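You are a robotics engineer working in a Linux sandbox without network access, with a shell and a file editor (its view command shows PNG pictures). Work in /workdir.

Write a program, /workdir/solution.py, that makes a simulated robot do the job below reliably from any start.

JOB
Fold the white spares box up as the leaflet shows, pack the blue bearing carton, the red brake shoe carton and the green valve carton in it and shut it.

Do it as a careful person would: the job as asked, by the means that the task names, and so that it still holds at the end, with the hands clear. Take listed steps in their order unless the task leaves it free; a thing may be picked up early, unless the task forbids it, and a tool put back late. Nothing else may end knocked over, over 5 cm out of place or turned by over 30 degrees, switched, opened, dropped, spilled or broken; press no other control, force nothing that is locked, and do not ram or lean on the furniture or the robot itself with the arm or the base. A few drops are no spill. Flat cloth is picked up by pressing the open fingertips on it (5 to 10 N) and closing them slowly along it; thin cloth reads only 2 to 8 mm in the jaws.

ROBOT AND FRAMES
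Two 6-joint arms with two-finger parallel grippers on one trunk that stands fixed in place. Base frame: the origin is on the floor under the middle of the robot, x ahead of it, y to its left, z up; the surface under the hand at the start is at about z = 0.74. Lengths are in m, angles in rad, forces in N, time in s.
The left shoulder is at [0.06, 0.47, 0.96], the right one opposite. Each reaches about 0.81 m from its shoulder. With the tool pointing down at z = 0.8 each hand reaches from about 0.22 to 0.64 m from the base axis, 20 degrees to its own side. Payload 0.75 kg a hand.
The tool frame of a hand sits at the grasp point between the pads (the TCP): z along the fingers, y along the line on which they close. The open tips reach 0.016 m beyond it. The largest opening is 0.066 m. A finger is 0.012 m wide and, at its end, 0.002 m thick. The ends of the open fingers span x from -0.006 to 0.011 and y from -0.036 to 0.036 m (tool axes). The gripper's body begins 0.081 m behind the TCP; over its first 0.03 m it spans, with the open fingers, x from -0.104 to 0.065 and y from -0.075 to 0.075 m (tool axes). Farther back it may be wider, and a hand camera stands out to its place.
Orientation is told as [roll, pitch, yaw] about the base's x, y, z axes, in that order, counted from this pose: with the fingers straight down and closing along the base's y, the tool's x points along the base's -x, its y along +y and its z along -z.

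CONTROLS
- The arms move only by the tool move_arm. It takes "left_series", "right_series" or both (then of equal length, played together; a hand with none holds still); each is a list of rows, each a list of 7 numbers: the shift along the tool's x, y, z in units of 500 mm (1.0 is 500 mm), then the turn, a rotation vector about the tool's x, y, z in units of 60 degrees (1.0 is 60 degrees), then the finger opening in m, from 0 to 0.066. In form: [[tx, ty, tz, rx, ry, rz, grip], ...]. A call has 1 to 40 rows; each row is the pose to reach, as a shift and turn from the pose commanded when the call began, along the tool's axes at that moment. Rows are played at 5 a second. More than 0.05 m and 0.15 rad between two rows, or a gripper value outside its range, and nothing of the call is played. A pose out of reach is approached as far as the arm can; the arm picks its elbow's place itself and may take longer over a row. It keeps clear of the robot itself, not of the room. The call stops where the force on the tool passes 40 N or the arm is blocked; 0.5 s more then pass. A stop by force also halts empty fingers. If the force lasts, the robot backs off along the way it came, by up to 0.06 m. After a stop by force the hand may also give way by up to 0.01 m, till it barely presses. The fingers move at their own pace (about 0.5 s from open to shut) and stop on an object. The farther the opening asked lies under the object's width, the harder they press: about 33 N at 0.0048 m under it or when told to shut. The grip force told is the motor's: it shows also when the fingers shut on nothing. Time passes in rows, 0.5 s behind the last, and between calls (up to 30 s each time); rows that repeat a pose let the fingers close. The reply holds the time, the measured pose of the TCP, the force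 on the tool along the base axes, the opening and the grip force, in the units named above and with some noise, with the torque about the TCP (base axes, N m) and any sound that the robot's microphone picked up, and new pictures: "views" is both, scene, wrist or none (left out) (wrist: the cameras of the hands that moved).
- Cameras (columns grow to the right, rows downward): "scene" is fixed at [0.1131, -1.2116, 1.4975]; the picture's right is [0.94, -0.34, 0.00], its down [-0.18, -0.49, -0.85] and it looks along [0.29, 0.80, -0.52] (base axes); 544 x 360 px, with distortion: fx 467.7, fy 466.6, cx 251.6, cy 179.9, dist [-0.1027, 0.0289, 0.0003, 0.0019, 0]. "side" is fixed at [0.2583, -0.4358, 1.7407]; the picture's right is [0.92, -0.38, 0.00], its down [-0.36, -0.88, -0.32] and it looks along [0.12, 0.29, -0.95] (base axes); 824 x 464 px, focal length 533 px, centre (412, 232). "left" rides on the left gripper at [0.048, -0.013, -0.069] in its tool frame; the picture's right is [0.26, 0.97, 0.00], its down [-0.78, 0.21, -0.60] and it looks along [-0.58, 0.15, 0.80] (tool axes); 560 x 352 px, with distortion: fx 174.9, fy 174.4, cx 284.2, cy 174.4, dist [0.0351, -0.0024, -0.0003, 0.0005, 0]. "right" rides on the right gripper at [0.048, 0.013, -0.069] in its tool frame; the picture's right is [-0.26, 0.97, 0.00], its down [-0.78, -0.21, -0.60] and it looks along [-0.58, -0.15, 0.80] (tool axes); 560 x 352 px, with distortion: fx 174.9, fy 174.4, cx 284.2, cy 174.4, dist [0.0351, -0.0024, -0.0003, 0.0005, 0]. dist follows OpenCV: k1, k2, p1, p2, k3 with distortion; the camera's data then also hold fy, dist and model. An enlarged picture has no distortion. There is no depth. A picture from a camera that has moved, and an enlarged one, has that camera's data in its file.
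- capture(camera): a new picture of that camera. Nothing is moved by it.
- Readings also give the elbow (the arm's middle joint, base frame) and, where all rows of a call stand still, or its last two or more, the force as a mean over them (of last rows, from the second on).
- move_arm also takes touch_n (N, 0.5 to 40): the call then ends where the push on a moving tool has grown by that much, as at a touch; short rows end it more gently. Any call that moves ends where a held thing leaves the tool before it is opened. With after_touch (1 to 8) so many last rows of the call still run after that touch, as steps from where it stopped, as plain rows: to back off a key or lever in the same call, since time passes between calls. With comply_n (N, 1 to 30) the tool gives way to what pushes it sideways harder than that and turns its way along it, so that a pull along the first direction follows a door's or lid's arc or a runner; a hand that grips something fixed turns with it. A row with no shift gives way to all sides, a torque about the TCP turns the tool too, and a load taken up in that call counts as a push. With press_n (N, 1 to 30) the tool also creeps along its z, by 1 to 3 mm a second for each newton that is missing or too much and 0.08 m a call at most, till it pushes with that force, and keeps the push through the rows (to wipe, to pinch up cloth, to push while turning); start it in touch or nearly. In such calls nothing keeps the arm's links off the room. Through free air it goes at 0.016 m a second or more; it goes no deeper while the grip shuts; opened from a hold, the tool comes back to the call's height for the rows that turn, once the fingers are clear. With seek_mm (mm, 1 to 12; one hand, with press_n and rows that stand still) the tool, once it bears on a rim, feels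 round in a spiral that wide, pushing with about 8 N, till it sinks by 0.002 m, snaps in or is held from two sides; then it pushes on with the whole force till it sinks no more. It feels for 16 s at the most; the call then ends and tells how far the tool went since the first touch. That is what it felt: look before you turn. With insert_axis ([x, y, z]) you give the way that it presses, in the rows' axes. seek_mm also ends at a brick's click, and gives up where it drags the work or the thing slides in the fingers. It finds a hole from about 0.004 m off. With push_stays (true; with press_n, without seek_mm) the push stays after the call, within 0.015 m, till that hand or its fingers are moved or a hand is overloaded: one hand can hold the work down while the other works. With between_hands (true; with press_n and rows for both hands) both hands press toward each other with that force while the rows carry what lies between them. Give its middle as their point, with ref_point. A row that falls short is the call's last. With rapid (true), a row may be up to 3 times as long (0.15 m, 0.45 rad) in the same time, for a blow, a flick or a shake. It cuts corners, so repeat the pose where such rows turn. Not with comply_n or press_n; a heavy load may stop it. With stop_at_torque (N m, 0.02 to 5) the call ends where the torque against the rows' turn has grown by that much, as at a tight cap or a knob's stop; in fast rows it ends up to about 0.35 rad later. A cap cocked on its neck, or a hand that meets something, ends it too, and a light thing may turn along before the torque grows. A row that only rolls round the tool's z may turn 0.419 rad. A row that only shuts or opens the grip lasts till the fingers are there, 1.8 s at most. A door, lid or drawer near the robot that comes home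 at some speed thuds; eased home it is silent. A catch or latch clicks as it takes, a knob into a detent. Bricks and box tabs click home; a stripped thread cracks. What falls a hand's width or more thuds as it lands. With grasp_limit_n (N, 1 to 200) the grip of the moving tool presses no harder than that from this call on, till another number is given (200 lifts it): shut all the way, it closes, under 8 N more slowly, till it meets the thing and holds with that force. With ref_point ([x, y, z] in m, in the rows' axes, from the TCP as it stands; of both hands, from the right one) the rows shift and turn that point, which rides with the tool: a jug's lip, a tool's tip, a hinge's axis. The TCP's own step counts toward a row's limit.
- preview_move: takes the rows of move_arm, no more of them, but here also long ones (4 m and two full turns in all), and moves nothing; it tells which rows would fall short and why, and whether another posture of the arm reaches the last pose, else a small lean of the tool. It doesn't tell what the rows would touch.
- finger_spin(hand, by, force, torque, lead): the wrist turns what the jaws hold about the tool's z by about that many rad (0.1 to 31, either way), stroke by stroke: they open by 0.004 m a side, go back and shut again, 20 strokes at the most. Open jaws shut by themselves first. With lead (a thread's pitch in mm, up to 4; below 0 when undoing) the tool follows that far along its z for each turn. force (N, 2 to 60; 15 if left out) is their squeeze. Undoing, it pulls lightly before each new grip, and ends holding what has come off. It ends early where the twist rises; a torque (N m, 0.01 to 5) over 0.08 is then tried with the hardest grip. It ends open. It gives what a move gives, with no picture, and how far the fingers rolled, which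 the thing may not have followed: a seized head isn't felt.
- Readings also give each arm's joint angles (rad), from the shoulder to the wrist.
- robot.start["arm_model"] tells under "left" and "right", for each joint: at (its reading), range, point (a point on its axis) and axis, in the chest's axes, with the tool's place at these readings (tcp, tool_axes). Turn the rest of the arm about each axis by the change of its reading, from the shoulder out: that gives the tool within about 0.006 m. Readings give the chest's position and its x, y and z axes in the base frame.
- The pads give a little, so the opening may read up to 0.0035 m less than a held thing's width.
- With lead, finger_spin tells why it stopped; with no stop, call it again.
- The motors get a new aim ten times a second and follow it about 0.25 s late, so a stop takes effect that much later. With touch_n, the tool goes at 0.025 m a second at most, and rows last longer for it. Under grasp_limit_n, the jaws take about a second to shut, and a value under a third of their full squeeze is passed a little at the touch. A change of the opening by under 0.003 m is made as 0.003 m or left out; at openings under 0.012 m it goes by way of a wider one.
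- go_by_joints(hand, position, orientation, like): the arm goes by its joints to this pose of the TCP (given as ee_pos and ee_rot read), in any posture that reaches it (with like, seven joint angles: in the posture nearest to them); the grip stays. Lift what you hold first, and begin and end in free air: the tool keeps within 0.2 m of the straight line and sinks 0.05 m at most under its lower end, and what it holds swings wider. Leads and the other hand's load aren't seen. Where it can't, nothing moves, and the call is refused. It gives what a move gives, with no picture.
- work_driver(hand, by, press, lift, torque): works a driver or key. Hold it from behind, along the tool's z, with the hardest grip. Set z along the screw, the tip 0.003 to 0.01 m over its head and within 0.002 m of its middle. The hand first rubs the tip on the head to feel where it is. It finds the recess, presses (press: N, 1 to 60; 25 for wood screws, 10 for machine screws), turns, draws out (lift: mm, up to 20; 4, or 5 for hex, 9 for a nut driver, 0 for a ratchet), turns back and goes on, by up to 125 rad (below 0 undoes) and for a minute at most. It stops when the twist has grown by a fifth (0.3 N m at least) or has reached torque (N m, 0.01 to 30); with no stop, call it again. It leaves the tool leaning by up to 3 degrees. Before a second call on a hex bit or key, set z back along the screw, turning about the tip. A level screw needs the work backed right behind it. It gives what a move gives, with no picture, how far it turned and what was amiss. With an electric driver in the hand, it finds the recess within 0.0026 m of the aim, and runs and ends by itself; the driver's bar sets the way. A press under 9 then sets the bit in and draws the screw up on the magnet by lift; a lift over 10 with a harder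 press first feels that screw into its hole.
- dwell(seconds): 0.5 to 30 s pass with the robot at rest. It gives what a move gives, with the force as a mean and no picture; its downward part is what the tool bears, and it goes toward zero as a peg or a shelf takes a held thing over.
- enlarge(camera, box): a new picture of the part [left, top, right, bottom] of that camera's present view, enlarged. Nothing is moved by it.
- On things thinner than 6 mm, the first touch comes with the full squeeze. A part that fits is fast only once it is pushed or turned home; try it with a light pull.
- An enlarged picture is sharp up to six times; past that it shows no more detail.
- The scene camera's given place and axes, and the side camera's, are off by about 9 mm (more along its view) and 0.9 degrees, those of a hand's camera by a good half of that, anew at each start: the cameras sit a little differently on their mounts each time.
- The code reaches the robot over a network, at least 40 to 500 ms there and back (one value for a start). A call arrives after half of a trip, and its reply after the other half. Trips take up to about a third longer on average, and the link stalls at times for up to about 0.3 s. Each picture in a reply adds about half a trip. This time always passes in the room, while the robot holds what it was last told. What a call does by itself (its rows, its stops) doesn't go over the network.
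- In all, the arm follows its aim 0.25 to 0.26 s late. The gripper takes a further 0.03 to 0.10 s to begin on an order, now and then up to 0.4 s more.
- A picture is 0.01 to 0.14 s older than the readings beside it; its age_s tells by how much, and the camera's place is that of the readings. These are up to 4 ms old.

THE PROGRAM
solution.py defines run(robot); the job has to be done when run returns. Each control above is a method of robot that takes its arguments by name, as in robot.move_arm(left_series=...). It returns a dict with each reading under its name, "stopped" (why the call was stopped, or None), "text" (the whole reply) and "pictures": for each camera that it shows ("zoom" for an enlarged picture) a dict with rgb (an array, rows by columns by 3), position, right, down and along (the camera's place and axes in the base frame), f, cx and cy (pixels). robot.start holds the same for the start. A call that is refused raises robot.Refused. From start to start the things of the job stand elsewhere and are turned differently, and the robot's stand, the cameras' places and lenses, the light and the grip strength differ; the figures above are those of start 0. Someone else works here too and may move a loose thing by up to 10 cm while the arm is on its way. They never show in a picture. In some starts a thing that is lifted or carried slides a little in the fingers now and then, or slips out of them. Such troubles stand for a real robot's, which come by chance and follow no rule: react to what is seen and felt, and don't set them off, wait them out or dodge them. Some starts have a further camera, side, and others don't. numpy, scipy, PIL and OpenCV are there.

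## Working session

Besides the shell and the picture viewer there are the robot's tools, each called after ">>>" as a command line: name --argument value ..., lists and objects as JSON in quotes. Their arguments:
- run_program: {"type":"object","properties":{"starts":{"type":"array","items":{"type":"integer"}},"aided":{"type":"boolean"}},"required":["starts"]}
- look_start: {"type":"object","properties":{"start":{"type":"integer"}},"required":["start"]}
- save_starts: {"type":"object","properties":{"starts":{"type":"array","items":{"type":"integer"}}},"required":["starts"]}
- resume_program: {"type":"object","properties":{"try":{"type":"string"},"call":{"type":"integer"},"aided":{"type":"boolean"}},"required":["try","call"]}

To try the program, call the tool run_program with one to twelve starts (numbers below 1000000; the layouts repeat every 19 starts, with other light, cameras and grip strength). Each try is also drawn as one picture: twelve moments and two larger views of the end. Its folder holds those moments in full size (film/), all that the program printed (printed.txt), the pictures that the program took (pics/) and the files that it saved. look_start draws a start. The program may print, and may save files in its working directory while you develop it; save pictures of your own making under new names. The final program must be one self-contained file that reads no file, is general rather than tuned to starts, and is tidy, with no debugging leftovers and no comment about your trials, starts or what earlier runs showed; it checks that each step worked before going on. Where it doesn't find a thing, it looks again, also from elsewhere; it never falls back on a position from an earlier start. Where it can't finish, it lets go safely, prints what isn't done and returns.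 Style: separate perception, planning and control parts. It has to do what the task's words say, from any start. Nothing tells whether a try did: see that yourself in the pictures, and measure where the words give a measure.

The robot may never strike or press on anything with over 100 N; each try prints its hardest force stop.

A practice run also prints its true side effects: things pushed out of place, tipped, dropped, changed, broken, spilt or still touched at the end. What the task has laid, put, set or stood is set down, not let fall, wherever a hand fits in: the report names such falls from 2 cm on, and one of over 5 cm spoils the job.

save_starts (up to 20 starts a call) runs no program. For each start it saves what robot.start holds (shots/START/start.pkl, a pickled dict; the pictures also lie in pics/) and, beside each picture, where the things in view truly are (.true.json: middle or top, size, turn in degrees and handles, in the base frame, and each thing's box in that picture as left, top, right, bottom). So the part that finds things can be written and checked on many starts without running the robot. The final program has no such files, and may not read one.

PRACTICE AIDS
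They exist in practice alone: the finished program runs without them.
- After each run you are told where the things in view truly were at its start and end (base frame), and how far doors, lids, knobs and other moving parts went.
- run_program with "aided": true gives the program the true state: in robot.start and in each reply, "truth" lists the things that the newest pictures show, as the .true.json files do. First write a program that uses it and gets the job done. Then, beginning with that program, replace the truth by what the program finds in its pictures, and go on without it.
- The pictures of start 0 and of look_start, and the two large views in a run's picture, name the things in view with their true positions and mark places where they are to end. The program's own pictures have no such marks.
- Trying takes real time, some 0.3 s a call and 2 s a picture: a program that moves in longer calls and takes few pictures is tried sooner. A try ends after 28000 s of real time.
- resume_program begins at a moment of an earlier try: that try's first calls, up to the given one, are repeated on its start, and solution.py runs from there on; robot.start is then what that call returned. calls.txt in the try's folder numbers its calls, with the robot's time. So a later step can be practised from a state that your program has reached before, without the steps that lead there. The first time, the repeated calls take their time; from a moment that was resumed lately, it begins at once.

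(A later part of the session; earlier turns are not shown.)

```bash
cd /workdir && cat src/d_control.py src/e_a_plan.py src/e_survey.py
```

```text
# ======================================================================================
# Control
# ======================================================================================

DOWN = np.diag([-1.0, 1.0, -1.0])


def read_pose(reply, hand):
    roll, pitch, yaw = reply[hand + "_ee_rot"]
    return pose(reply[hand + "_ee_pos"], rot(EZ * yaw) @ rot(EY * pitch) @ rot(EX * roll) @ DOWN)


class Arm:
    """One arm: what it reads, what it was told, and how far its soft joints trail."""

    SAG = np.array([0, -0.0007, 0, 0, -0.008, 0])
    FRICTION = np.array([0.002, 0.007, 0.009, 0.004, 0.004, 0.003])
    LOAD_FRICTION = np.array([0, 0.0008, 0, 0, 0, 0])
    STIFFNESS = np.array([50.0, 280.0, 240.0, 80.0, 45.0, 12.0])

    def __init__(self, name, start, picture):
        self.name = name
        chest = pose(start["chest position"], np.array(start["chest axes"]).T)
        camera = pose(picture["position"], orthonormal(np.array([picture[axis] for axis in ("right", "down", "along")]).T))
        self.chain = Chain(start["arm_model"][name], chest, inverse(read_pose(start, name)) @ camera)
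        self.white = None
        self.read(start)
        self.grip = float(np.clip(self.opening, 0, OPEN))
        self.restart()

    def read(self, reply):
        self.reading = read_pose(reply, self.name)
        self.opening = reply[self.name + "_opening"]
        self.force = np.array(reply[self.name + "_wrist_force"])
        self.squeeze = reply[self.name + "_grasp_force"]
        q = np.array(reply[self.name + "_joint angles"])[Chain.JOINTS]
        tool, points, axes = self.chain.links(q)
        jacobian = cross(axes, tool[:3, 3] - points).T
        self.q = q + jacobian.T @ np.linalg.solve(jacobian @ jacobian.T + 0.01 * np.eye(3), (self.reading - tool)[:3, 3])

    def restart(self):
        """The robot takes the measured pose as the commanded one."""
        self.aim = self.reading
        self.wanted_q = self.q
        self.sense = np.zeros(6)
        self.push = np.zeros(3)
        self.trims = 0

    def trim(self):
        """In free air: average the misses since the last restart into the commanded pose. Gives the change."""
        self.trims += 1
        change = pose_gap(self.reading, self.chain.links(self.wanted_q)[0]) / self.trims
        self.aim = nudged(self.aim, change)
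        self.wanted_q = self.wanted_q + (self.q - self.wanted_q) / self.trims
        return np.linalg.norm(change[:3]) + 0.1 * np.linalg.norm(change[3:])

    @property
    def tip(self):
        return self.chain.tip_pose(self.q)

    @property
    def wanted(self):
        return self.chain.tip_pose(self.wanted_q)

    def row(self, q, grip, push, origin):
        """The row that brings the joints to q and the tip to push, led by as much as they will trail."""
        self.sense = np.clip(self.sense + (q - self.wanted_q) / 0.002, -1, 1)
        load = self.chain.load(q)
        lead = self.SAG * load + self.sense * (self.FRICTION + self.LOAD_FRICTION * abs(load))
        tool, points, axes = self.chain.links(q)
        lead += cross(axes, apply(tool, Chain.TIP) - points) @ push / self.STIFFNESS
        gap = pose_gap(self.chain.links(q + lead)[0], self.aim)
        self.aim = nudged(self.aim, gap / max(1, np.linalg.norm(gap[:3]) / 0.049, np.linalg.norm(gap[3:]) / 0.148))
        self.wanted_q, self.grip, self.push = q, grip, push
        step = inverse(origin) @ self.aim
        return [*map(float, step[:3, 3] / 0.5), *map(float, rotvec(step[:3, :3]) / (60 * DEG)), float(grip)]

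    def grasp_axes(self, along, closing):
        """Tool orientation for these fingers, of the two possible the one that leaves the wrist least rolled."""
        axes = tool_axes(along, closing)
        outward = unit([1.0, -np.sign(self.chain.points[0, 1]), 0.0])
        return axes if axes[:, 0] @ (outward + EZ) < 0 else tool_axes(along, -closing)

    def outward(self, point):
        """The level direction from the shoulder to a point."""
        return unit((point - self.chain.points[0]) * [1, 1, 0])

    def reaches(self, tip):
        """Whether the tip gets there with the elbow and the wrist still bent."""
        q, miss = self.chain.solve(tip, self.chain.rest)
        return miss < MM and q[2] > 0.65 and q[4] > 0.2 and bool(np.all(abs(q[:, None] - self.chain.limits) > 0.03))


class Way:
    """A waypoint: true pose of the tip frame, finger opening, and the force that the tip is to exert."""

    def __init__(self, tip, grip, push=(0.0, 0.0, 0.0)):
        self.tip, self.grip, self.push = tip, float(np.clip(grip, 0, OPEN)), np.array(push, float)


class Rig:
    """The robot: turns waypoints into rows and keeps the readings."""

    def __init__(self, robot):
        self.robot = robot
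        self.clicks = 0
        self.arms = {hand: Arm(hand, robot.start, robot.start["pictures"][hand]) for hand in HANDS}

    def call(self, control, **arguments):
        try:
            reply = getattr(self.robot, control)(**arguments)
        except self.robot.Refused as refusal:
            raise Trouble(f"the robot refuses: {refusal}") from refusal
        self.clicks += str(reply.get("heard", "")).count("click")
        if "left_ee_pos" in reply:
            for arm in self.arms.values():
                arm.read(reply)
        return reply

    def plan(self, hand, ways, step, turn):
        """Joint readings, opening and push for each row along straight lines through the waypoints."""
        arm = self.arms[hand]
        tip, q, push, rows = arm.wanted, arm.wanted_q, arm.push, []
        for way in ways:
            gap = pose_gap(way.tip, tip)
            lengths = np.linalg.norm([gap[:3], gap[3:], way.push - push], axis=1) / [step, turn, 4.0]
            count = max(1, int(np.ceil(lengths.max())))
            for part in np.arange(1, count + 1) / count:
                q, miss = arm.chain.solve(nudged(tip, gap * part), q)
                if miss > 3 * MM:
                    raise Trouble(f"the {hand} hand cannot reach {way.tip[:3, 3].round(3)}")
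                rows.append((q, way.grip, push + (way.push - push) * part))
            tip, push = way.tip, way.push
        return rows

    def move(self, left=None, right=None, step=0.04, turn=0.13, carrying=False, **options):
        """Move through the waypoints. Card that slackens in the jaws stops a call, too; then the move is taken up again."""
        plans = {hand: self.plan(hand, ways, step, turn) for hand, ways in zip(HANDS, (left, right)) if ways}
        first, count, pauses = 0, max(map(len, plans.values())), 0
        while first < count:
            for hand, rows in plans.items():
                arm, origin = self.arms[hand], self.arms[hand].aim
                options[hand + "_series"] = [arm.row(*rows[min(i, len(rows) - 1)], origin)
                                             for i in range(first, min(count, first + 40))]
            reply = self.call("move_arm", **options)
            stop = reply["stopped"]
            short = [hand for hand in plans if any(key.startswith(hand + " hand out of reach") for key in reply)]
            for hand in HANDS if stop else short:
                arm = self.arms[hand]
                plans.setdefault(hand, [(arm.wanted_q, arm.grip, arm.push)])
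                arm.restart()
            slack = re.search(r"row (\d+).*held thing left", stop or "")
            if short or (stop and (carrying or not slack or pauses > 5)):
                raise Trouble(stop or f"the {short[0]} hand falls short")
            first = min(first + int(slack[1]), count - 1) if stop else first + 40
            pauses += bool(stop)

    def travel(self, **ways):
        """Move through free air, and make good what the hands miss their last waypoints by."""
        for _ in range(3):
            self.move(**ways)
            if max([self.arms[hand].trim() for hand in ways]) < 5 * MM:
                return
            ways = {hand: path[-1:] for hand, path in ways.items()}

    def let_go(self):
        """Ease the jaws open and draw both hands back and up, as far as that goes. One may have to wait for the other."""
        for hand in ("right", "left", "right"):
            arm = self.arms[hand]
            for shift in (0 * EZ, 0.02 * EZ - 0.05 * arm.tip[:3, 2], 0.06 * EZ - 0.03 * arm.outward(arm.tip[:3, 3])):
                with contextlib.suppress(Trouble):
                    if arm.tip[2, 3] < TABLE + 0.16:
                        self.move(**{hand: [Way(pose(shift) @ arm.tip, arm.opening + 0.012)] * 2}, step=0.015,
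                                  grasp_limit_n=200)
        for arm in self.arms.values():
            if arm.tip[2, 3] > TABLE + 0.07:
                arm.trim()

    def wait(self, seconds):
        self.call("dwell", seconds=seconds)

    def view(self, hand, part=None):
        """A new picture of a hand's camera, or of a part of it, enlarged."""
        reply = self.call("capture", camera=hand) if part is None else self.call("enlarge", camera=hand, box=part)
        picture, arm = reply["pictures"][hand if part is None else "zoom"], self.arms[hand]
        if arm.white is None:
            arm.white = white_of(picture)
        return View(picture, arm.white, arm.chain, arm.q)


# ======================================================================================
# Planning
# ======================================================================================
# The box is worked at four places that suit the arms' reach: there the right hand gets at the side walls, at the ears
# and the front wall, and at the lid's wings and flap; at the last the left hand gets at the front wall and the inside.

SIDE_PLACE = pose([0.41, -0.235, TABLE])
EAR_PLACE = pose([0.388, -0.248, TABLE])
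LID_PLACE = pose([0.43, -0.115, TABLE], rot(EZ * -6 * DEG))
PACKING_PLACE = pose([0.378, -0.085, TABLE], rot(EZ * 11 * DEG))
BERTHS = {"green": (-0.022, -0.042), "blue": (-0.032, 0.026), "red": (0.034, 0.014)}


def outcomes(degrees):
    """All sets of crease angles that can be put together from these choices for each crease."""
    return [dict(zip(degrees, np.multiply(each, DEG))) for each in itertools.product(*degrees.values())]


def least_lean(arm, tip_at):
    """The smallest lean at which the arm reaches a pose, which is given as a function of the lean."""
    for lean in np.arange(0, 50, 3) * DEG:
        if arm.reaches(tip_at(lean)):
            return lean
    raise Trouble(f"the {arm.name} hand does not reach that far")


def in_reach(spots, arm, margin=0.0):
    """Whether the arm gets to these spots with its fingers straight down."""
    return np.linalg.norm((spots - arm.chain.points[0])[..., :2], axis=-1) < 0.58 - margin


def crowds(spots, place, margin=0.0):
    """Whether a carton at these spots is too near to a box at this place for the hand to take it."""
    local = apply(inverse(place), spots)
    return (abs(local[..., 0]) < 0.165 + margin) & (local[..., 1] < 0.145 + margin)


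def astray(covered):
    """The shift that gets a carton that covers these points in the box clear of the lid's wings and flap."""
    return np.maximum([-0.091, -0.083] - covered.min(0), 0) + np.minimum([0.091, 0.068] - covered.max(0), 0)


def handy_spot(room, carton, arm, place):
    """The spot to slide a carton to: in reach, clear of the box and of all else, by a short and open way."""
    good = in_reach(GRID, arm, 0.025) & ~crowds(GRID, place, 0.025) & (room > 0.04)
    spots = GRID[good]
    if not len(spots):
        raise Trouble("the table has no room for a carton")
    shares = np.linspace(0.3, 1, 12)[:, None, None]
    columns, rows = np.moveaxis(np.round(cells(carton.spot + shares * (spots - carton.spot))).astype(int), -1, 0)
    cost = (np.linalg.norm(spots - carton.spot, axis=1) + 10 * np.maximum(0.04 - room[rows, columns].min(0), 0) +
            2 * np.maximum(0.06 - room[good], 0))
    return spots[cost.argmin()]


# ======================================================================================
# Looking around
# ======================================================================================

FLAT = {name: 0.0 for name in PANELS}


def aloft(point, lean=0.0, sideways=0.0, roll=0.0, arm=None):
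    """Waypoint with open fingers that point down, leaning away from the arm's shoulder and across that way."""
    outward = EX if arm is None else arm.outward(point)
    return Way(pose(point, rot(cross(outward, EZ) * lean + outward * sideways) @ rot(EZ * roll) @ DOWN), OPEN)


PARKED = {"left": aloft([0.30, 0.30, TABLE + 0.27]), "right": aloft([0.32, -0.42, TABLE + 0.27])}


def sight_blank(rig, hand, shape, count):
    """Look at the flat blank from many postures of one arm."""
    arm, dice = rig.arms[hand], np.random.default_rng(count)
    low, high = {"left": ((0.28, -0.10, 0.09), (0.48, 0.10, 0.20)), "right": ((0.29, -0.42, 0.07), (0.52, 0.0, 0.20))}[hand]
    middle = -np.sign(arm.chain.points[0, 1]) * 45 * DEG
    probe, sightings = rig.view(hand), []
    for roll in middle + np.linspace(-80, 80, count) * DEG:
        choices = []
        for _ in range(60):
            way = aloft(dice.uniform(low, high) + TABLE * EZ, *dice.uniform((-25, -30), (35, 30)) * DEG, roll, arm)
            if arm.reaches(way.tip):
                probe.pose = way.tip @ pose(-Chain.TIP) @ arm.chain.mount
                choices.append((len(Edges(shape, probe, EVERY_PANEL).point), way))
                if choices[-1][0] > 130:
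                    break
        rig.move(**{hand: [max(choices, key=lambda choice: choice[0])[1]] * 2})
        view = rig.view(hand)
        camera = locate_camera(shape, view) or locate_camera(search_table(shape, [view]), view)
        if camera:
            sightings.append((hand, view, *camera))
    return sightings


def calibrate(rig):
    """Find the blank and learn from it how far the hands truly lie from their readings."""
    chains = {hand: arm.chain for hand, arm in rig.arms.items()}
    shape = Shape(pose([0.42, -0.1, TABLE]), FLAT)
    for count in (12, 13, 14):
        sightings = []
        for hand, y in (("right", -0.15), ("left", 0.04)):
            above = aloft([0.31, y, TABLE + 0.29])
            rig.move(**{**{other: [PARKED[other]] for other in HANDS}, hand: [above]})
            if hand == "right":
                shape = search_table(shape, [rig.view(hand)])
            sightings += sight_blank(rig, hand, shape, count)
            rig.move(**{hand: [above, PARKED[hand]]})
        views = {hand: [view for name, view, *_ in sightings if name == hand] for hand in HANDS}
        if min(map(len, views.values())) < 7:
            continue
        place, misfits = fit_arms(chains, sightings, shape.pose)
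        if np.percentile(misfits, 85) < 5:
            for hand in HANDS:
                fit_tip(chains[hand], views[hand])
            return Shape(place, FLAT)
    raise Trouble("the flat box is not to be found")


class Box:
    """What is known of the box, and the looks that keep it up to date."""

    LOOKOUTS = (((-0.085, -0.05), 0, 10), ((0.0, -0.13), 90, 8), ((-0.11, 0.02), 45, 5), ((0.02, -0.03), 0, 5),
                ((-0.02, -0.22), 60, 5))

    def __init__(self, rig, shape):
        self.rig, self.shape, self.seen = rig, shape, shape

    @property
    def pose(self):
        return self.shape.pose

    @property
    def angles(self):
        return self.shape.angles

    def expect(self, **degrees):
        self.shape = self.shape.bent({name: angle * DEG for name, angle in degrees.items()})

    def survey(self, outcomes=({},)):
        """Look at the box from above: from two places, and from more until it and the worked panels show well."""
        views, found, middle = [], False, np.clip(self.pose[:3, 3], (0.37, -0.25, TABLE), (0.43, -0.08, TABLE))
        height = 0.06 + max(0.09, *(self.shape.bent(angles).height() for angles in outcomes[::-3]))
        for offset, roll, lean in self.LOOKOUTS:
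            axes = rot(EZ * roll * DEG) @ rot(-EY * lean * DEG) @ DOWN
            self.rig.move([PARKED["left"]], [Way(pose(middle + [*offset, height], axes), OPEN)] * 2)
            views.append(self.rig.view("right"))
            if len(views) < 2:
                continue
            if not any(self.adopt(guess, views, outcomes) for guess in self.guesses(views)):
                height = max(height, 0.22)
                continue
            found = True
            if not outcomes[0] or fits(self.shape, views, 0.65, 10, carried_by(outcomes[0])):
                break
        if not found:
            raise Trouble("the box is not to be made out")

    def guesses(self, views):
        shapes = self.shape, self.shape.bent(self.seen.angles)
        yield from shapes
        yield from (search_table(shape, views) for shape in shapes)

    def adopt(self, guess, views, outcomes):
        shape = track(guess, views, outcomes)
        if fits(shape, views):
            self.shape = self.seen = shape
        return self.shape is shape

    def confirm(self, hand):
        """Make sure, from where a hand is, that the box has stayed put."""
        views = [self.rig.view(hand)]
        shape = refine(self.shape, views, (5, 3, 2), [0.7 * MM, 0.7 * MM, 0.3 * DEG], {}, CAMERA_PLAY)[0]
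        if not fits(shape, views, 0.4, 0):
            raise Trouble("the box has moved")
        self.shape = shape


class Finder:
    """Finds cartons: on the table with the left hand's camera, in the box with the right one's."""

    LOOKOUTS = (aloft([0.35, 0.16, TABLE + 0.24]), aloft([0.50, 0.20, TABLE + 0.20], roll=-15 * DEG),
                aloft([0.37, 0.03, TABLE + 0.17], roll=-75 * DEG), aloft([0.28, 0.06, TABLE + 0.18]),
                aloft([0.42, 0.34, TABLE + 0.22]))

    def __init__(self, rig):
        self.rig = rig

    def glimpse(self, colour, near, radius):
        """The carton, if it shows within this radius of a point from where the hand is."""
        view = self.rig.view("left")
        spots = sorted(patches(view, colour), key=lambda spot: np.linalg.norm(spot - near))
        for spot in [spot for spot in spots if np.linalg.norm(spot - near) < radius][:3]:
            pixels = view.project(spot + 0.065 * np.array([EX, EY, -EX, -EY]))
            part = np.clip([pixels.min(0), pixels.max(0)], 0, view.white.shape[::-1])
            carton = fit_carton(self.rig.view("left", part.ravel().tolist()), colour, spot)
            if carton:
                return carton
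        return None

    def find(self, colour):
        for lookout in self.LOOKOUTS:
            self.rig.move([lookout] * 2, [PARKED["right"]])
            carton = self.glimpse(colour, np.array([0.46, 0.08, TABLE]), 0.42)
            if carton:
                return carton
        raise Trouble(f"the {colour} carton is not to be found")

    def look_into(self, place):
        """What lies in the box, as the right hand's camera shows it between the fingers."""
        self.rig.move([PARKED["left"]])
        self.rig.move(right=[Way(place @ pose([0.04, 0.015, 0.23], rot(EX * 8 * DEG) @ DOWN), OPEN)] * 2)
        return contents(self.rig.view("right"), place)

    def room(self, carton):
        views = []
        for lookout in self.LOOKOUTS[:2]:
            self.rig.move([lookout] * 2)
            views.append(self.rig.view("left"))
        return room_around(views, carton)
```

```bash
cd /workdir && cat src/f_skills.py
```

```text
# ======================================================================================
# Skills
# ======================================================================================

SETTING_TIME = 4.0
CLEAR = 0.10


class Crease:
    """Moves of one hand in the plane across a crease. Points in it are (outward, up) from the crease."""

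    def __init__(self, box, name, aside=0.0, hand="right"):
        self.box, self.rig, self.arm = box, box.rig, box.rig.arms[hand]
        self.name, self.aside, self.length = name, aside, PANELS[name].length

    @property
    def frame(self):
        return self.box.pose @ PANELS[self.name].frame(self.aside)

    @property
    def angle(self):
        return self.box.angles[self.name]

    def way(self, inner, tilt, span, grip=None, push=(0, 0)):
        """Waypoint with the inner fingertip at this point and the outer one `span` from it."""
        closing, frame = np.array([np.cos(tilt), 0, np.sin(tilt)]), self.frame
        middle, axes = apply(frame, np.array([inner[0], 0, inner[1]]) + closing * span / 2), frame[:3, :3]
        tip = pose(middle, self.arm.grasp_axes(axes @ cross(EY, closing), axes @ closing))
        return Way(tip, span if grip is None else grip, axes @ [push[0], 0, push[1]])

    def go(self, ways, **options):
        self.rig.move(**{self.arm.name: ways}, **options)

    def arrive(self, ways):
        """Come over the work through free air and see that the box is still there."""
        self.rig.travel(**{self.arm.name: ways})
        self.box.confirm(self.arm.name)


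class Folder(Crease):
    """Raises a panel that lies flat on the table.

    One fingertip pins the card just inside the crease while the other bites the panel's edge, and the hand
    tips over. Once the edge stays high enough the panel is taken between the pads and bent past upright.
    """

    PIN_N = (22, 14)
    BITE_N = 12
    # Tilts that put one fingertip on the card and the other on the table, tried in turn.
    LEVELS = (-3.1 * DEG, -2.3 * DEG, -3.9 * DEG)
    TIPPED = 44 * DEG
    RAISED = 19 * DEG
    TAKEN = 80 * DEG
    ROOT = 15 * MM
    AWAY = (-0.01, 0.04)

    def __init__(self, box, name, aside=0.0, level=LEVELS[1]):
        super().__init__(box, name, aside)
        self.level = level
        self.inset = min(8 * MM, (OPEN - self.length) / 2)
        self.wide = self.length + 2 * self.inset

    def clasp(self, angle, grip, root):
        """Waypoint with the pads on both faces of the panel, which stands at this angle."""
        return self.way(root * ray(angle), angle - 90 * DEG, 0, grip)

    def hover(self, height):
        return self.way((-self.inset, height), self.level, self.wide)

    def work(self, hold=SETTING_TIME):
        if self.angle < self.RAISED:
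            self.arrive([self.hover(CLEAR), self.hover(0.05)])
            self.bite()
        else:
            self.bend(self.take(), hold)

    def bite(self, least=0.0, hold=0.0):
        def pin(tilt):
            return np.array([0, CARD / 2 + 2 * MM * np.sin(tilt)]) - self.inset * ray(tilt if self.inset < 0 else 0)

        def push(tilt):
            return 0, -np.interp(tilt, (0, self.TIPPED), self.PIN_N)

        span = self.inset + self.length * np.cos(self.angle)
        self.go([self.hover(0.02), self.hover(3 * MM), self.way(pin(0), self.level, self.wide, None, push(0))], step=0.008)
        self.go([self.way(pin(0), self.level, span, max(least, span - 10 * MM), push(0))] * 3, grasp_limit_n=self.BITE_N)
        span = self.arm.opening
        self.go([self.way(pin(tilt), tilt, span - max(self.inset, 0) * (1 - np.cos(tilt)), max(least, span - 12 * MM), push(tilt))
                 for tilt in np.linspace(0, self.TIPPED, 8)])
        if hold:
            self.rig.wait(hold)
        tilt, span = self.TIPPED, self.arm.opening
        self.go([self.way(pin(tilt) + [0, 3 * MM], tilt, span, span + 4 * MM)] +
                [self.way(pin(tilt) + [0, 5 * MM], tilt, wider) for wider in np.linspace(span, OPEN, 4)[1:]] +
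                [self.way(pin(tilt) + self.AWAY, tilt, OPEN), self.hover(CLEAR)], grasp_limit_n=200)

    def take(self):
        """Close the jaws so that the edge stays put on the outer pad while the inner fingertip levers the panel up.

        Gives how far from the crease the fingertips end.
        """
        taken = max(self.angle, self.TAKEN)
        depth = min(self.length * np.sin(self.angle) - MM, self.length - self.ROOT)
        along, closing = ray(taken), ray(taken - 90 * DEG)

        def way(span, grip, above=0.0):
            edge = self.length * ray(taken - np.arctan2(span, depth))
            return self.way(edge + (above - depth) * along - span * closing, taken - 90 * DEG, span, grip)

        span = depth * np.tan(taken - self.angle)
        wide = max(span + 14 * MM, 0.03)
        self.arrive([way(span, OPEN, CLEAR), way(span, OPEN, depth + 0.03)])
        self.go([way(span, wide, above) for above in (depth + 5 * MM, depth + 5 * MM, 0)], step=0.01)
        self.go([way(span, span + CARD)] + [way(less, 0) for less in np.linspace(span, 0, 4)[1:]] + [way(0, 0)])
        self.go([way(0, 0)] * 2, grasp_limit_n=199)
        if self.arm.squeeze < 15:
            self.go([way(0, self.arm.opening + 3 * MM), way(0, 0), way(0, 0)])
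        return self.length - depth

    def bend(self, root, hold):
        """Bend the panel as far as the gripper's body lets it, wait for the crease to set, and ease it back."""
        def sweep(first, last):
            return [self.clasp(angle, 0, root) for angle in np.linspace(first, last, int(abs(last - first) / (6 * DEG)) + 2)]

        furthest = np.pi - np.arctan2(0.082, root + 0.097)
        self.go(sweep(max(self.angle, self.TAKEN), furthest))
        self.rig.wait(hold)
        rest = rest_angle(furthest)
        self.go(sweep(furthest, rest) + [self.clasp(rest, 0.04, root)] * 2 + [self.clasp(rest, 0.04, CLEAR)])

    def carry(self, goal):
        """Take the box by this standing wall and slide it to the goal."""
        up = self.angle
        self.arrive([self.clasp(up, OPEN, root) for root in (CLEAR, 0.08)])
        self.go([self.clasp(up, grip, self.ROOT) for grip in (0.04, 0, 0)], step=0.015)
        self.box.shape = Shape(goal, self.box.angles)
        self.go([self.clasp(up, grip, self.ROOT) for grip in (0, 0, 0, 0.04, 0.04)] + [self.clasp(up, 0.04, CLEAR)],
                step=0.02)


class Roller(Folder):
    """Raises the front wall, at whose rim the inner wall already stands up."""

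    PIN_N = (17, 17)
    AWAY = (-0.045, 0.06)

    def __init__(self, box):
        super().__init__(box, "front")
        self.length += PANELS["top"].length + CARD / 2
        self.wide = OPEN

    def work(self, hold=SETTING_TIME):
        rim = self.length * np.cos(self.angle) + PANELS["inner"].length * max(np.cos(slope("inner", self.box.angles)), 0)
        self.inset = min(4 * MM, OPEN - rim)
        self.arrive([self.way((rim + 8 * MM - OPEN, height), self.level, OPEN) for height in (0.12, CLEAR)])
        self.go([self.way((rim + 8 * MM - OPEN, 0.03), self.level, OPEN)])
        self.bite(43 * MM, hold)


class Locker(Crease):
    """Stands the front wall up and rolls the inner wall over the ears, straddling both like a clothes peg."""

    # Height of the outer fingertip (mm), tilt (degrees), span (mm), inward and downward push (N).
    PEG = np.array([(46, -30, 66, 4.7, 0), (46, -30, 50, 4, 0), (44, -3, 43, 2, 4), (26, -2, 33, 1.5, 10),
                    (19, -1, 20, 1.5, 9), (18, 0, 9.6, 1.5, 4)])
    TILT = -30 * DEG
    SQUEEZE_N = 12
    SEAT_N = 33
    # Downward push (N) of the left hand, whose inner pad drags the inner wall along, and of the right one on the rim.
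    PUSHES = ((6, 16), (12, 24), (16, 28), (21, 30), (26, 31), (31, 33), (34, 37), (34, 41))

    def __init__(self, box):
        super().__init__(box, "front", 0.04, "left")
        self.stiffness = np.clip(1 - box.angles["top"] / (40 * DEG), 0, 1)

    def peg(self, height, tilt, span, inward=0.0, downward=0.0):
        inner = np.array([CARD / 2, height * MM]) - span * MM * ray(tilt * DEG)
        return self.way(inner, tilt * DEG, span * MM, push=(-inward, -downward * self.stiffness))

    def clamp(self, downward):
        return Way(self.peg(*self.PEG[-1]).tip, 0, -EZ * downward)

    def shove(self, angle, slack=0.0):
        """Waypoint with the outer fingertip just under the rim and the other beyond the inner wall."""
        outer = 0.046 * ray(angle) + (CARD / 2 + slack) * ray(angle - 90 * DEG)
        return self.way(outer - OPEN * ray(self.TILT), self.TILT, OPEN, push=7 * (angle - self.angle) * ray(angle + 90 * DEG))

    def work(self):
        def pin(height, push=0.0):
            return Way(self.box.pose @ pose([0.04, -0.115, height], tool_axes([0, 0.35, -1], -EX)), 0.06, -EZ * push)

        def press(y, height, push=0.0):
            return Way(self.box.pose @ pose([-0.075, y, height], tool_axes([0.28, 0, -1], -EX)), 0, -EZ * push)

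        rig, clicks = self.rig, self.rig.clicks
        rig.travel(right=[pin(CLEAR), pin(0.03)])
        rig.move(right=[pin(CARD), pin(CARD, 22)], step=0.008)
        self.arrive([self.way((0.01, height), self.TILT, OPEN) for height in (0.15, 0.12)])
        self.go([self.shove(self.angle, 0.01)], step=0.015)
        self.go([self.shove(angle) for angle in np.linspace(self.angle, 90 * DEG, 7)])
        for first, last in zip(self.PEG, self.PEG[1:]):
            self.go([self.peg(*shape) for shape in np.linspace(first, last, 6)[1:]], step=0.008)
        self.go([self.clamp(2)] * 3)
        rig.wait(2)
        rig.travel(right=[pin(CARD), pin(CLEAR), press(-0.08, 0.09), press(0.079, 0.08), press(0.079, 0.075)])
        self.go([self.clamp(2)] * 2, grasp_limit_n=self.SQUEEZE_N)
        rim = (inverse(self.box.pose) @ self.arm.tip)[1, 3]
        rig.move(right=[press(rim, 0.07), press(rim, 0.06)], step=0.008)
        with contextlib.suppress(Trouble):
            for left, right in self.PUSHES:
                rig.move([self.clamp(left)] * 2, [press(rim, RIM, right)] * 2)
                if rig.clicks >= clicks + 2:
                    break
        self.go([self.clamp(0)] + [Way(self.clamp(0).tip, 0.02)] * 2)
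        with contextlib.suppress(Trouble):
            rig.move(right=[press(rim, RIM, self.SEAT_N)] * 6)
        rig.move(right=[press(rim, 0.06), press(rim, 0.075), press(-0.1, CLEAR)])
        self.go([self.peg(*shape[:3]) for shape in self.PEG[-2::-1]] + [self.way((-0.03, 0.13), self.TILT, OPEN)],
                step=0.008, grasp_limit_n=200)


def fold_ear(box, name):
    """While the left hand pins the blank, take an ear between the pads from above and turn it about its crease."""
    rig, ear = box.rig, PANELS[name]
    side, first, lean = PANELS[ear.parent], round(box.angles[name] / DEG), box.angles[ear.parent]

    def way(angle, grip, height=30 * MM, lean=87 * DEG):
        tip = side.crease + side.outward * height + ear.outward * (abs(ear.crease[1]) + 46 * MM)
        axes = tool_axes(-side.outward, -EZ * ear.outward[1])
        return Way(box.pose @ folded(name, {ear.parent: lean, name: angle * DEG}) @ pose(tip, axes), grip)

    def pin(height, push=0.0):
        x, swing = (0.062, -20 * DEG) if name.startswith("near") else (-0.03, 0.0)
        return stand(rig.arms["left"], apply(box.pose, [x, 0.168, height]), 36 * DEG, push, 0.055, swing)

    rig.travel(left=[pin(CLEAR), pin(0.03)], right=[way(80, OPEN, 0.12), way(first, OPEN, CLEAR), way(first, OPEN, 0.08)])
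    box.confirm("right")
    rig.move([pin(CARD), pin(0, 15)], [way(first, 0.04, 0.06, lean)], step=0.008)
    rig.move(right=[way(first, grip, lean=lean) for grip in (0.04, 0, 0)] +
             [way(angle, 0) for angle in [*range(first, 154, 7), 154]], step=0.015)
    rig.wait(SETTING_TIME)
    rig.move(right=[way(angle, 0) for angle in range(154, 89, -8)] + [way(90, grip) for grip in (0, 0.03, 0.03)] +
             [way(90, 0.03, CLEAR)])
    rig.move([pin(0), pin(0.03), pin(CLEAR)])


def stand(arm, point, lean, push=0.0, grip=0.0, swing=0.0):
    """Waypoint for fingertips that press down on a point and lean toward the arm's shoulder, or `swing` beside it."""
    outward = rot(EZ * swing) @ arm.outward(point)
    axes = arm.grasp_axes(outward * np.sin(lean) - EZ * np.cos(lean), cross(EZ, outward))
    return Way(pose(point + EZ * 4.5 * MM * np.sin(lean), axes), grip, -EZ * push)


def drag(rig, strokes, force, grip=0.0):
    """Slide a thing over the table under the fingertips. Each hand's stroke is (from, to, lean)."""
    paths = [{}, {}, {}]
    for hand, (first, last, lean) in strokes.items():
        arm, pull = rig.arms[hand], 0.3 * force * (last - first) / max(np.linalg.norm(last - first), 5 * MM)
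        start, end = (stand(arm, point - 2.5 * MM * EZ, lean, force, grip) for point in (first, last))
        paths[0][hand] = [stand(arm, first, lean, 0, grip), start]
        paths[1][hand] = [Way(way.tip, grip, way.push + pull) for way in (start, end)]
        paths[2][hand] = [stand(arm, last + height * EZ, lean, 0, grip) for height in (0, 0.03, 0.08)]
    for path, step in zip(paths, (0.008, 0.02, 0.04)):
        rig.move(**path, step=step)


def slide_blank(box, goal):
    """Drag the flat blank to the goal, with both hands if both reach it."""
    rig, spots = box.rig, {"right": ((0, -0.110, CARD), 10 * DEG), "left": ((0, 0.166, CARD), 35 * DEG)}
    if not rig.arms["left"].reaches(stand(rig.arms["left"], apply(box.pose, spots["left"][0]), 35 * DEG).tip):
        spots = {"right": ((0, -0.06, CARD), 20 * DEG)}
    rig.travel(**{hand: [stand(rig.arms[hand], apply(box.pose, spot) + height * EZ, lean) for height in (0.12, 0.04)]
                  for hand, (spot, lean) in spots.items()})
    box.confirm("right")
    drag(rig, {hand: (apply(box.pose, spot), apply(goal, spot), lean) for hand, (spot, lean) in spots.items()}, 8)
    box.shape = Shape(goal, box.angles)


def move_box(box, goal):
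    """Bring the box to the goal, by a side wall if one stands."""
    walls = [Folder(box, name, -0.01) for name in ("far side", "near side") if box.angles[name] > 70 * DEG]
    for wall in walls:
        tip = wall.clasp(wall.angle, 0, CLEAR).tip
        if wall.arm.reaches(tip) and wall.arm.reaches(goal @ inverse(box.pose) @ tip):
            return wall.carry(goal)
    return slide_blank(box, goal)


class Closer(Crease):
    """Swings the back wall and the lid over with the right hand, while the left holds the rim or tucks the flap."""

    SLANT = -65 * DEG

    def __init__(self, box):
        super().__init__(box, "back")
        self.helper = Crease(box, "front", 0.0, "left")

    def on_rim(self, away=0.0, push=(0, 0)):
        """Waypoint with one left fingertip on top of the front rim and the other against the front wall."""
        return self.helper.way((-4.5 * MM + away / 2, RIM - CARD / 2 + away), -40 * DEG, 8 * MM, push=push)

    def hold_rim(self):
        self.helper.arrive([self.on_rim(0.07), self.on_rim(0.03)])
        self.helper.go([self.on_rim(4 * MM), self.on_rim(), self.on_rim(0, (-1, -16))], step=0.008)

    def raise_lid(self):
        """Take the lid by a wing, stand it upright until the back crease has set, and ease it back."""
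        def way(angle, grip, away=0.0):
            along = np.array([0, np.sin(36 * DEG), -np.cos(36 * DEG)])
            tip = pose([PANELS["near wing"].crease[0], -0.187, 0.012] - along * away, tool_axes(along, -EX))
            return Way(self.box.pose @ folded("lid", {"back": angle * DEG}) @ tip, grip)

        first, self.helper.aside = round(self.angle / DEG), 0.03
        self.hold_rim()
        self.arrive([way(first, OPEN, 0.13), way(first, OPEN, 0.07)])
        self.go([way(first, 0.03)], step=0.01)
        self.box.expect(back=40)
        self.go([way(first, 0)] * 3 + [way(angle, 0) for angle in [*range(first, 90, 5), 90]])
        self.rig.wait(2 * SETTING_TIME)
        self.go([way(angle, 0) for angle in range(90, 44, -5)] + [way(45, 0.03)] * 3 + [way(45, 0.03, 0.13)])
        self.helper.go([self.on_rim(), self.on_rim(0.06)])

    def astride(self, lid, push):
        """Waypoint with one fingertip on the upright back wall and the other on the lid, at this angle in degrees."""
        lid, tilt = lid * DEG, (lid / 18 - 50) * DEG
        spot = np.array([0, self.length]) + 0.045 * ray(90 * DEG + lid) + CARD / 2 * ray(lid)
        span = (CARD / 2 - spot[0]) / np.cos(tilt) + min(9 * MM, 0.02 * lid)
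        return self.way(spot, tilt, min(span, OPEN), push=-push * ray(lid))

    def on_flap(self, lid, flap, push=0.0, away=0.0):
        """Waypoint with the left fingertips on the flap, at these angles in degrees."""
        hinge = np.array([-2 * PANELS["front"].crease[1], self.length]) + PANELS["lid"].length * ray((90 - lid) * DEG)
        spot = hinge + 0.02 * ray((90 - lid - flap) * DEG) + (CARD / 2 + away) * ray((180 - lid - flap) * DEG)
        return self.helper.way(spot, -50 * DEG, 0, push=(-push, 0))

    def shut(self):
        def on_lid(height, push=0.0):
            return self.way((-0.05, height), 0.0, 0, push=(0, -push))

        if slope("lid", self.box.angles) < 170 * DEG:
            self.tuck_in()
        self.rig.travel(right=[on_lid(0.14), on_lid(0.09)])
        self.go([on_lid(0.065), on_lid(0.052), on_lid(0.05, 14)], step=0.008)
        self.rig.wait(SETTING_TIME)
        self.go([on_lid(0.05), on_lid(0.08)], step=0.005)

    def tuck_in(self):
        """Swing the lid over, and guide its flap in behind the front wall."""
        rig = self.rig
        self.hold_rim()
        rig.travel(right=[self.way((0.21, 0.22), -30 * DEG, 0), self.way((0.21, 0.1), self.SLANT, 0)])
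        self.go([self.way(point, self.SLANT, 0) for point in ((0.19, 0.07), (0.08, 0.07), (0.04, 0.09))] +
                [self.astride(0, 1)], step=0.012)
        self.box.expect(back=45, lid=24)
        self.go([self.astride(lid, 3) for lid in range(0, 51, 5)])
        self.helper.go([self.on_rim(), self.helper.way((0.03, 0.065), -50 * DEG, 0), self.on_flap(67, 84, away=0.035)], step=0.015)
        self.go([self.astride(lid, 5) for lid in range(52, 69, 4)])
        self.helper.go([self.on_flap(67, 84, away=0.01), self.on_flap(67, 84), self.on_flap(67, 104, 5)], step=0.005)
        lids = (70, 73, 76, 78, 80)
        rig.move([self.on_flap(lid, 104, 5) for lid in lids], [self.astride(lid + 1, 6) for lid in lids])
        self.helper.go([self.on_flap(80, 98), self.on_flap(78, 80, away=0.04)], step=0.015)
        self.box.expect(back=89, lid=92)
        self.go([self.astride(lid, 8) for lid in (83, 86, 90)] + [self.astride(90, 14)])
        rig.wait(2 * SETTING_TIME)
        self.go([self.astride(90, 0), self.way((-0.02, 0.09), -45 * DEG, OPEN), self.way((-0.02, 0.16), -20 * DEG, OPEN)])


class Packer:
    """Handles the cartons with the left hand."""

    SQUEEZE_N = 14
    BITE = 0.012

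    def __init__(self, box):
        self.box, self.rig, self.arm, self.finder = box, box.rig, box.rig.arms["left"], Finder(box.rig)

    def fetch(self, colour):
        """Pack a carton or, where the hand cannot take it, slide it to a better spot."""
        carton = self.finder.find(colour)
        if crowds(carton.spot, self.box.pose, -0.012) or not in_reach(carton.spot, self.arm):
            self.shift(colour, carton, self.box.pose)
        else:
            self.pack(colour, carton)

    def sight(self, colour, carton):
        """The carton as it lies now, seen from close by."""
        seen = self.finder.glimpse(colour, carton.spot, 0.06)
        spots = [seen.spot] if seen else patches(self.rig.view("left"), colour)
        if not any(np.linalg.norm((spot - carton.spot)[:2]) < 0.012 for spot in spots):
            raise Trouble(f"the {colour} carton has moved")
        return seen or carton

    def shift(self, colour, carton, place):
        """Slide a carton to where the hand can take it once the box is at this place."""
        goal = handy_spot(self.finder.room(carton), carton, self.arm, place)
        top, move = carton.size[2] * EZ, goal - carton.spot
        lean = least_lean(self.arm, lambda lean: stand(self.arm, carton.spot + CLEAR * EZ, lean).tip)
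        self.rig.travel(left=[stand(self.arm, carton.spot + top + height * EZ, lean, 0, OPEN) for height in (0.11, 0.07)])
        spot = self.sight(colour, carton).spot + top
        drag(self.rig, {"left": (spot, spot + move, lean)}, 6, 0.015)

    def tidy(self, covered):
        """Slide a carton that covers these points in the box away from the walls, with the right hand."""
        shift, arm = astray(covered), self.rig.arms["right"]
        middle = (covered.min(0) + covered.max(0)) / 2 + 8 * MM * np.sign(shift)
        first, last = (apply(self.box.pose, [*spot, CARD + 0.018]) for spot in (middle, middle + shift + 8 * MM * np.sign(shift)))
        self.rig.travel(right=[stand(arm, first + height * EZ, 6 * DEG) for height in (0.15, 0.06)])
        drag(self.rig, {"right": (first, last, 6 * DEG)}, 4)

    def pack(self, colour, carton):
        def over(height, grip):
            return Way(pose(carton.spot + height * EZ, self.arm.grasp_axes(-EZ, carton.pose[:3, 1])), grip)

        def inside(height, lean):
            axes = self.box.pose[:3, :3]
            along = axes @ [0, -np.sin(lean), -np.cos(lean)]
            return pose(apply(self.box.pose, [*BERTHS[colour], CARD + height]), self.arm.grasp_axes(along, axes[:, 0]))

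        rig, width, low = self.rig, carton.size[1], carton.size[2] - self.BITE
        lean = least_lean(self.arm, lambda lean: inside(CLEAR, lean))
        rig.travel(left=[over(0.13, OPEN), over(CLEAR, OPEN)])
        carton = self.sight(colour, carton)
        rig.move([over(low + 0.03, width + 0.016)])
        rig.move([over(low, width + 0.016)], step=0.008)
        rig.move([over(low, 0)] * 3, grasp_limit_n=self.SQUEEZE_N)
        if abs(self.arm.opening - width) > 6 * MM:
            raise Trouble(f"the {colour} carton is not in the jaws")
        lifted, arrival = over(low + 0.04, 0).tip, inside(low + 0.075, lean)
        gap = pose_gap(arrival, lifted) * [1, 1, 0, 1, 1, 1]
        before = nudged(lifted, gap * max(0, 1 - 0.23 / np.linalg.norm(gap[:2])))
        rig.move([Way(tip, 0) for tip in (lifted, before, pose(0.04 * EZ) @ before, arrival)], step=0.03, carrying=True)
        rig.move([Way(inside(low + 0.015, lean), 0)], step=0.01, carrying=True)
        rig.move([Way(inside(low, lean), 0, -2 * EZ)] * 2, step=0.005, grasp_limit_n=4)
        rig.move([Way(inside(height, lean), width + 6 * MM) for height in (low, low, low + 0.02, 0.11)], step=0.02,
                 grasp_limit_n=200)
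```

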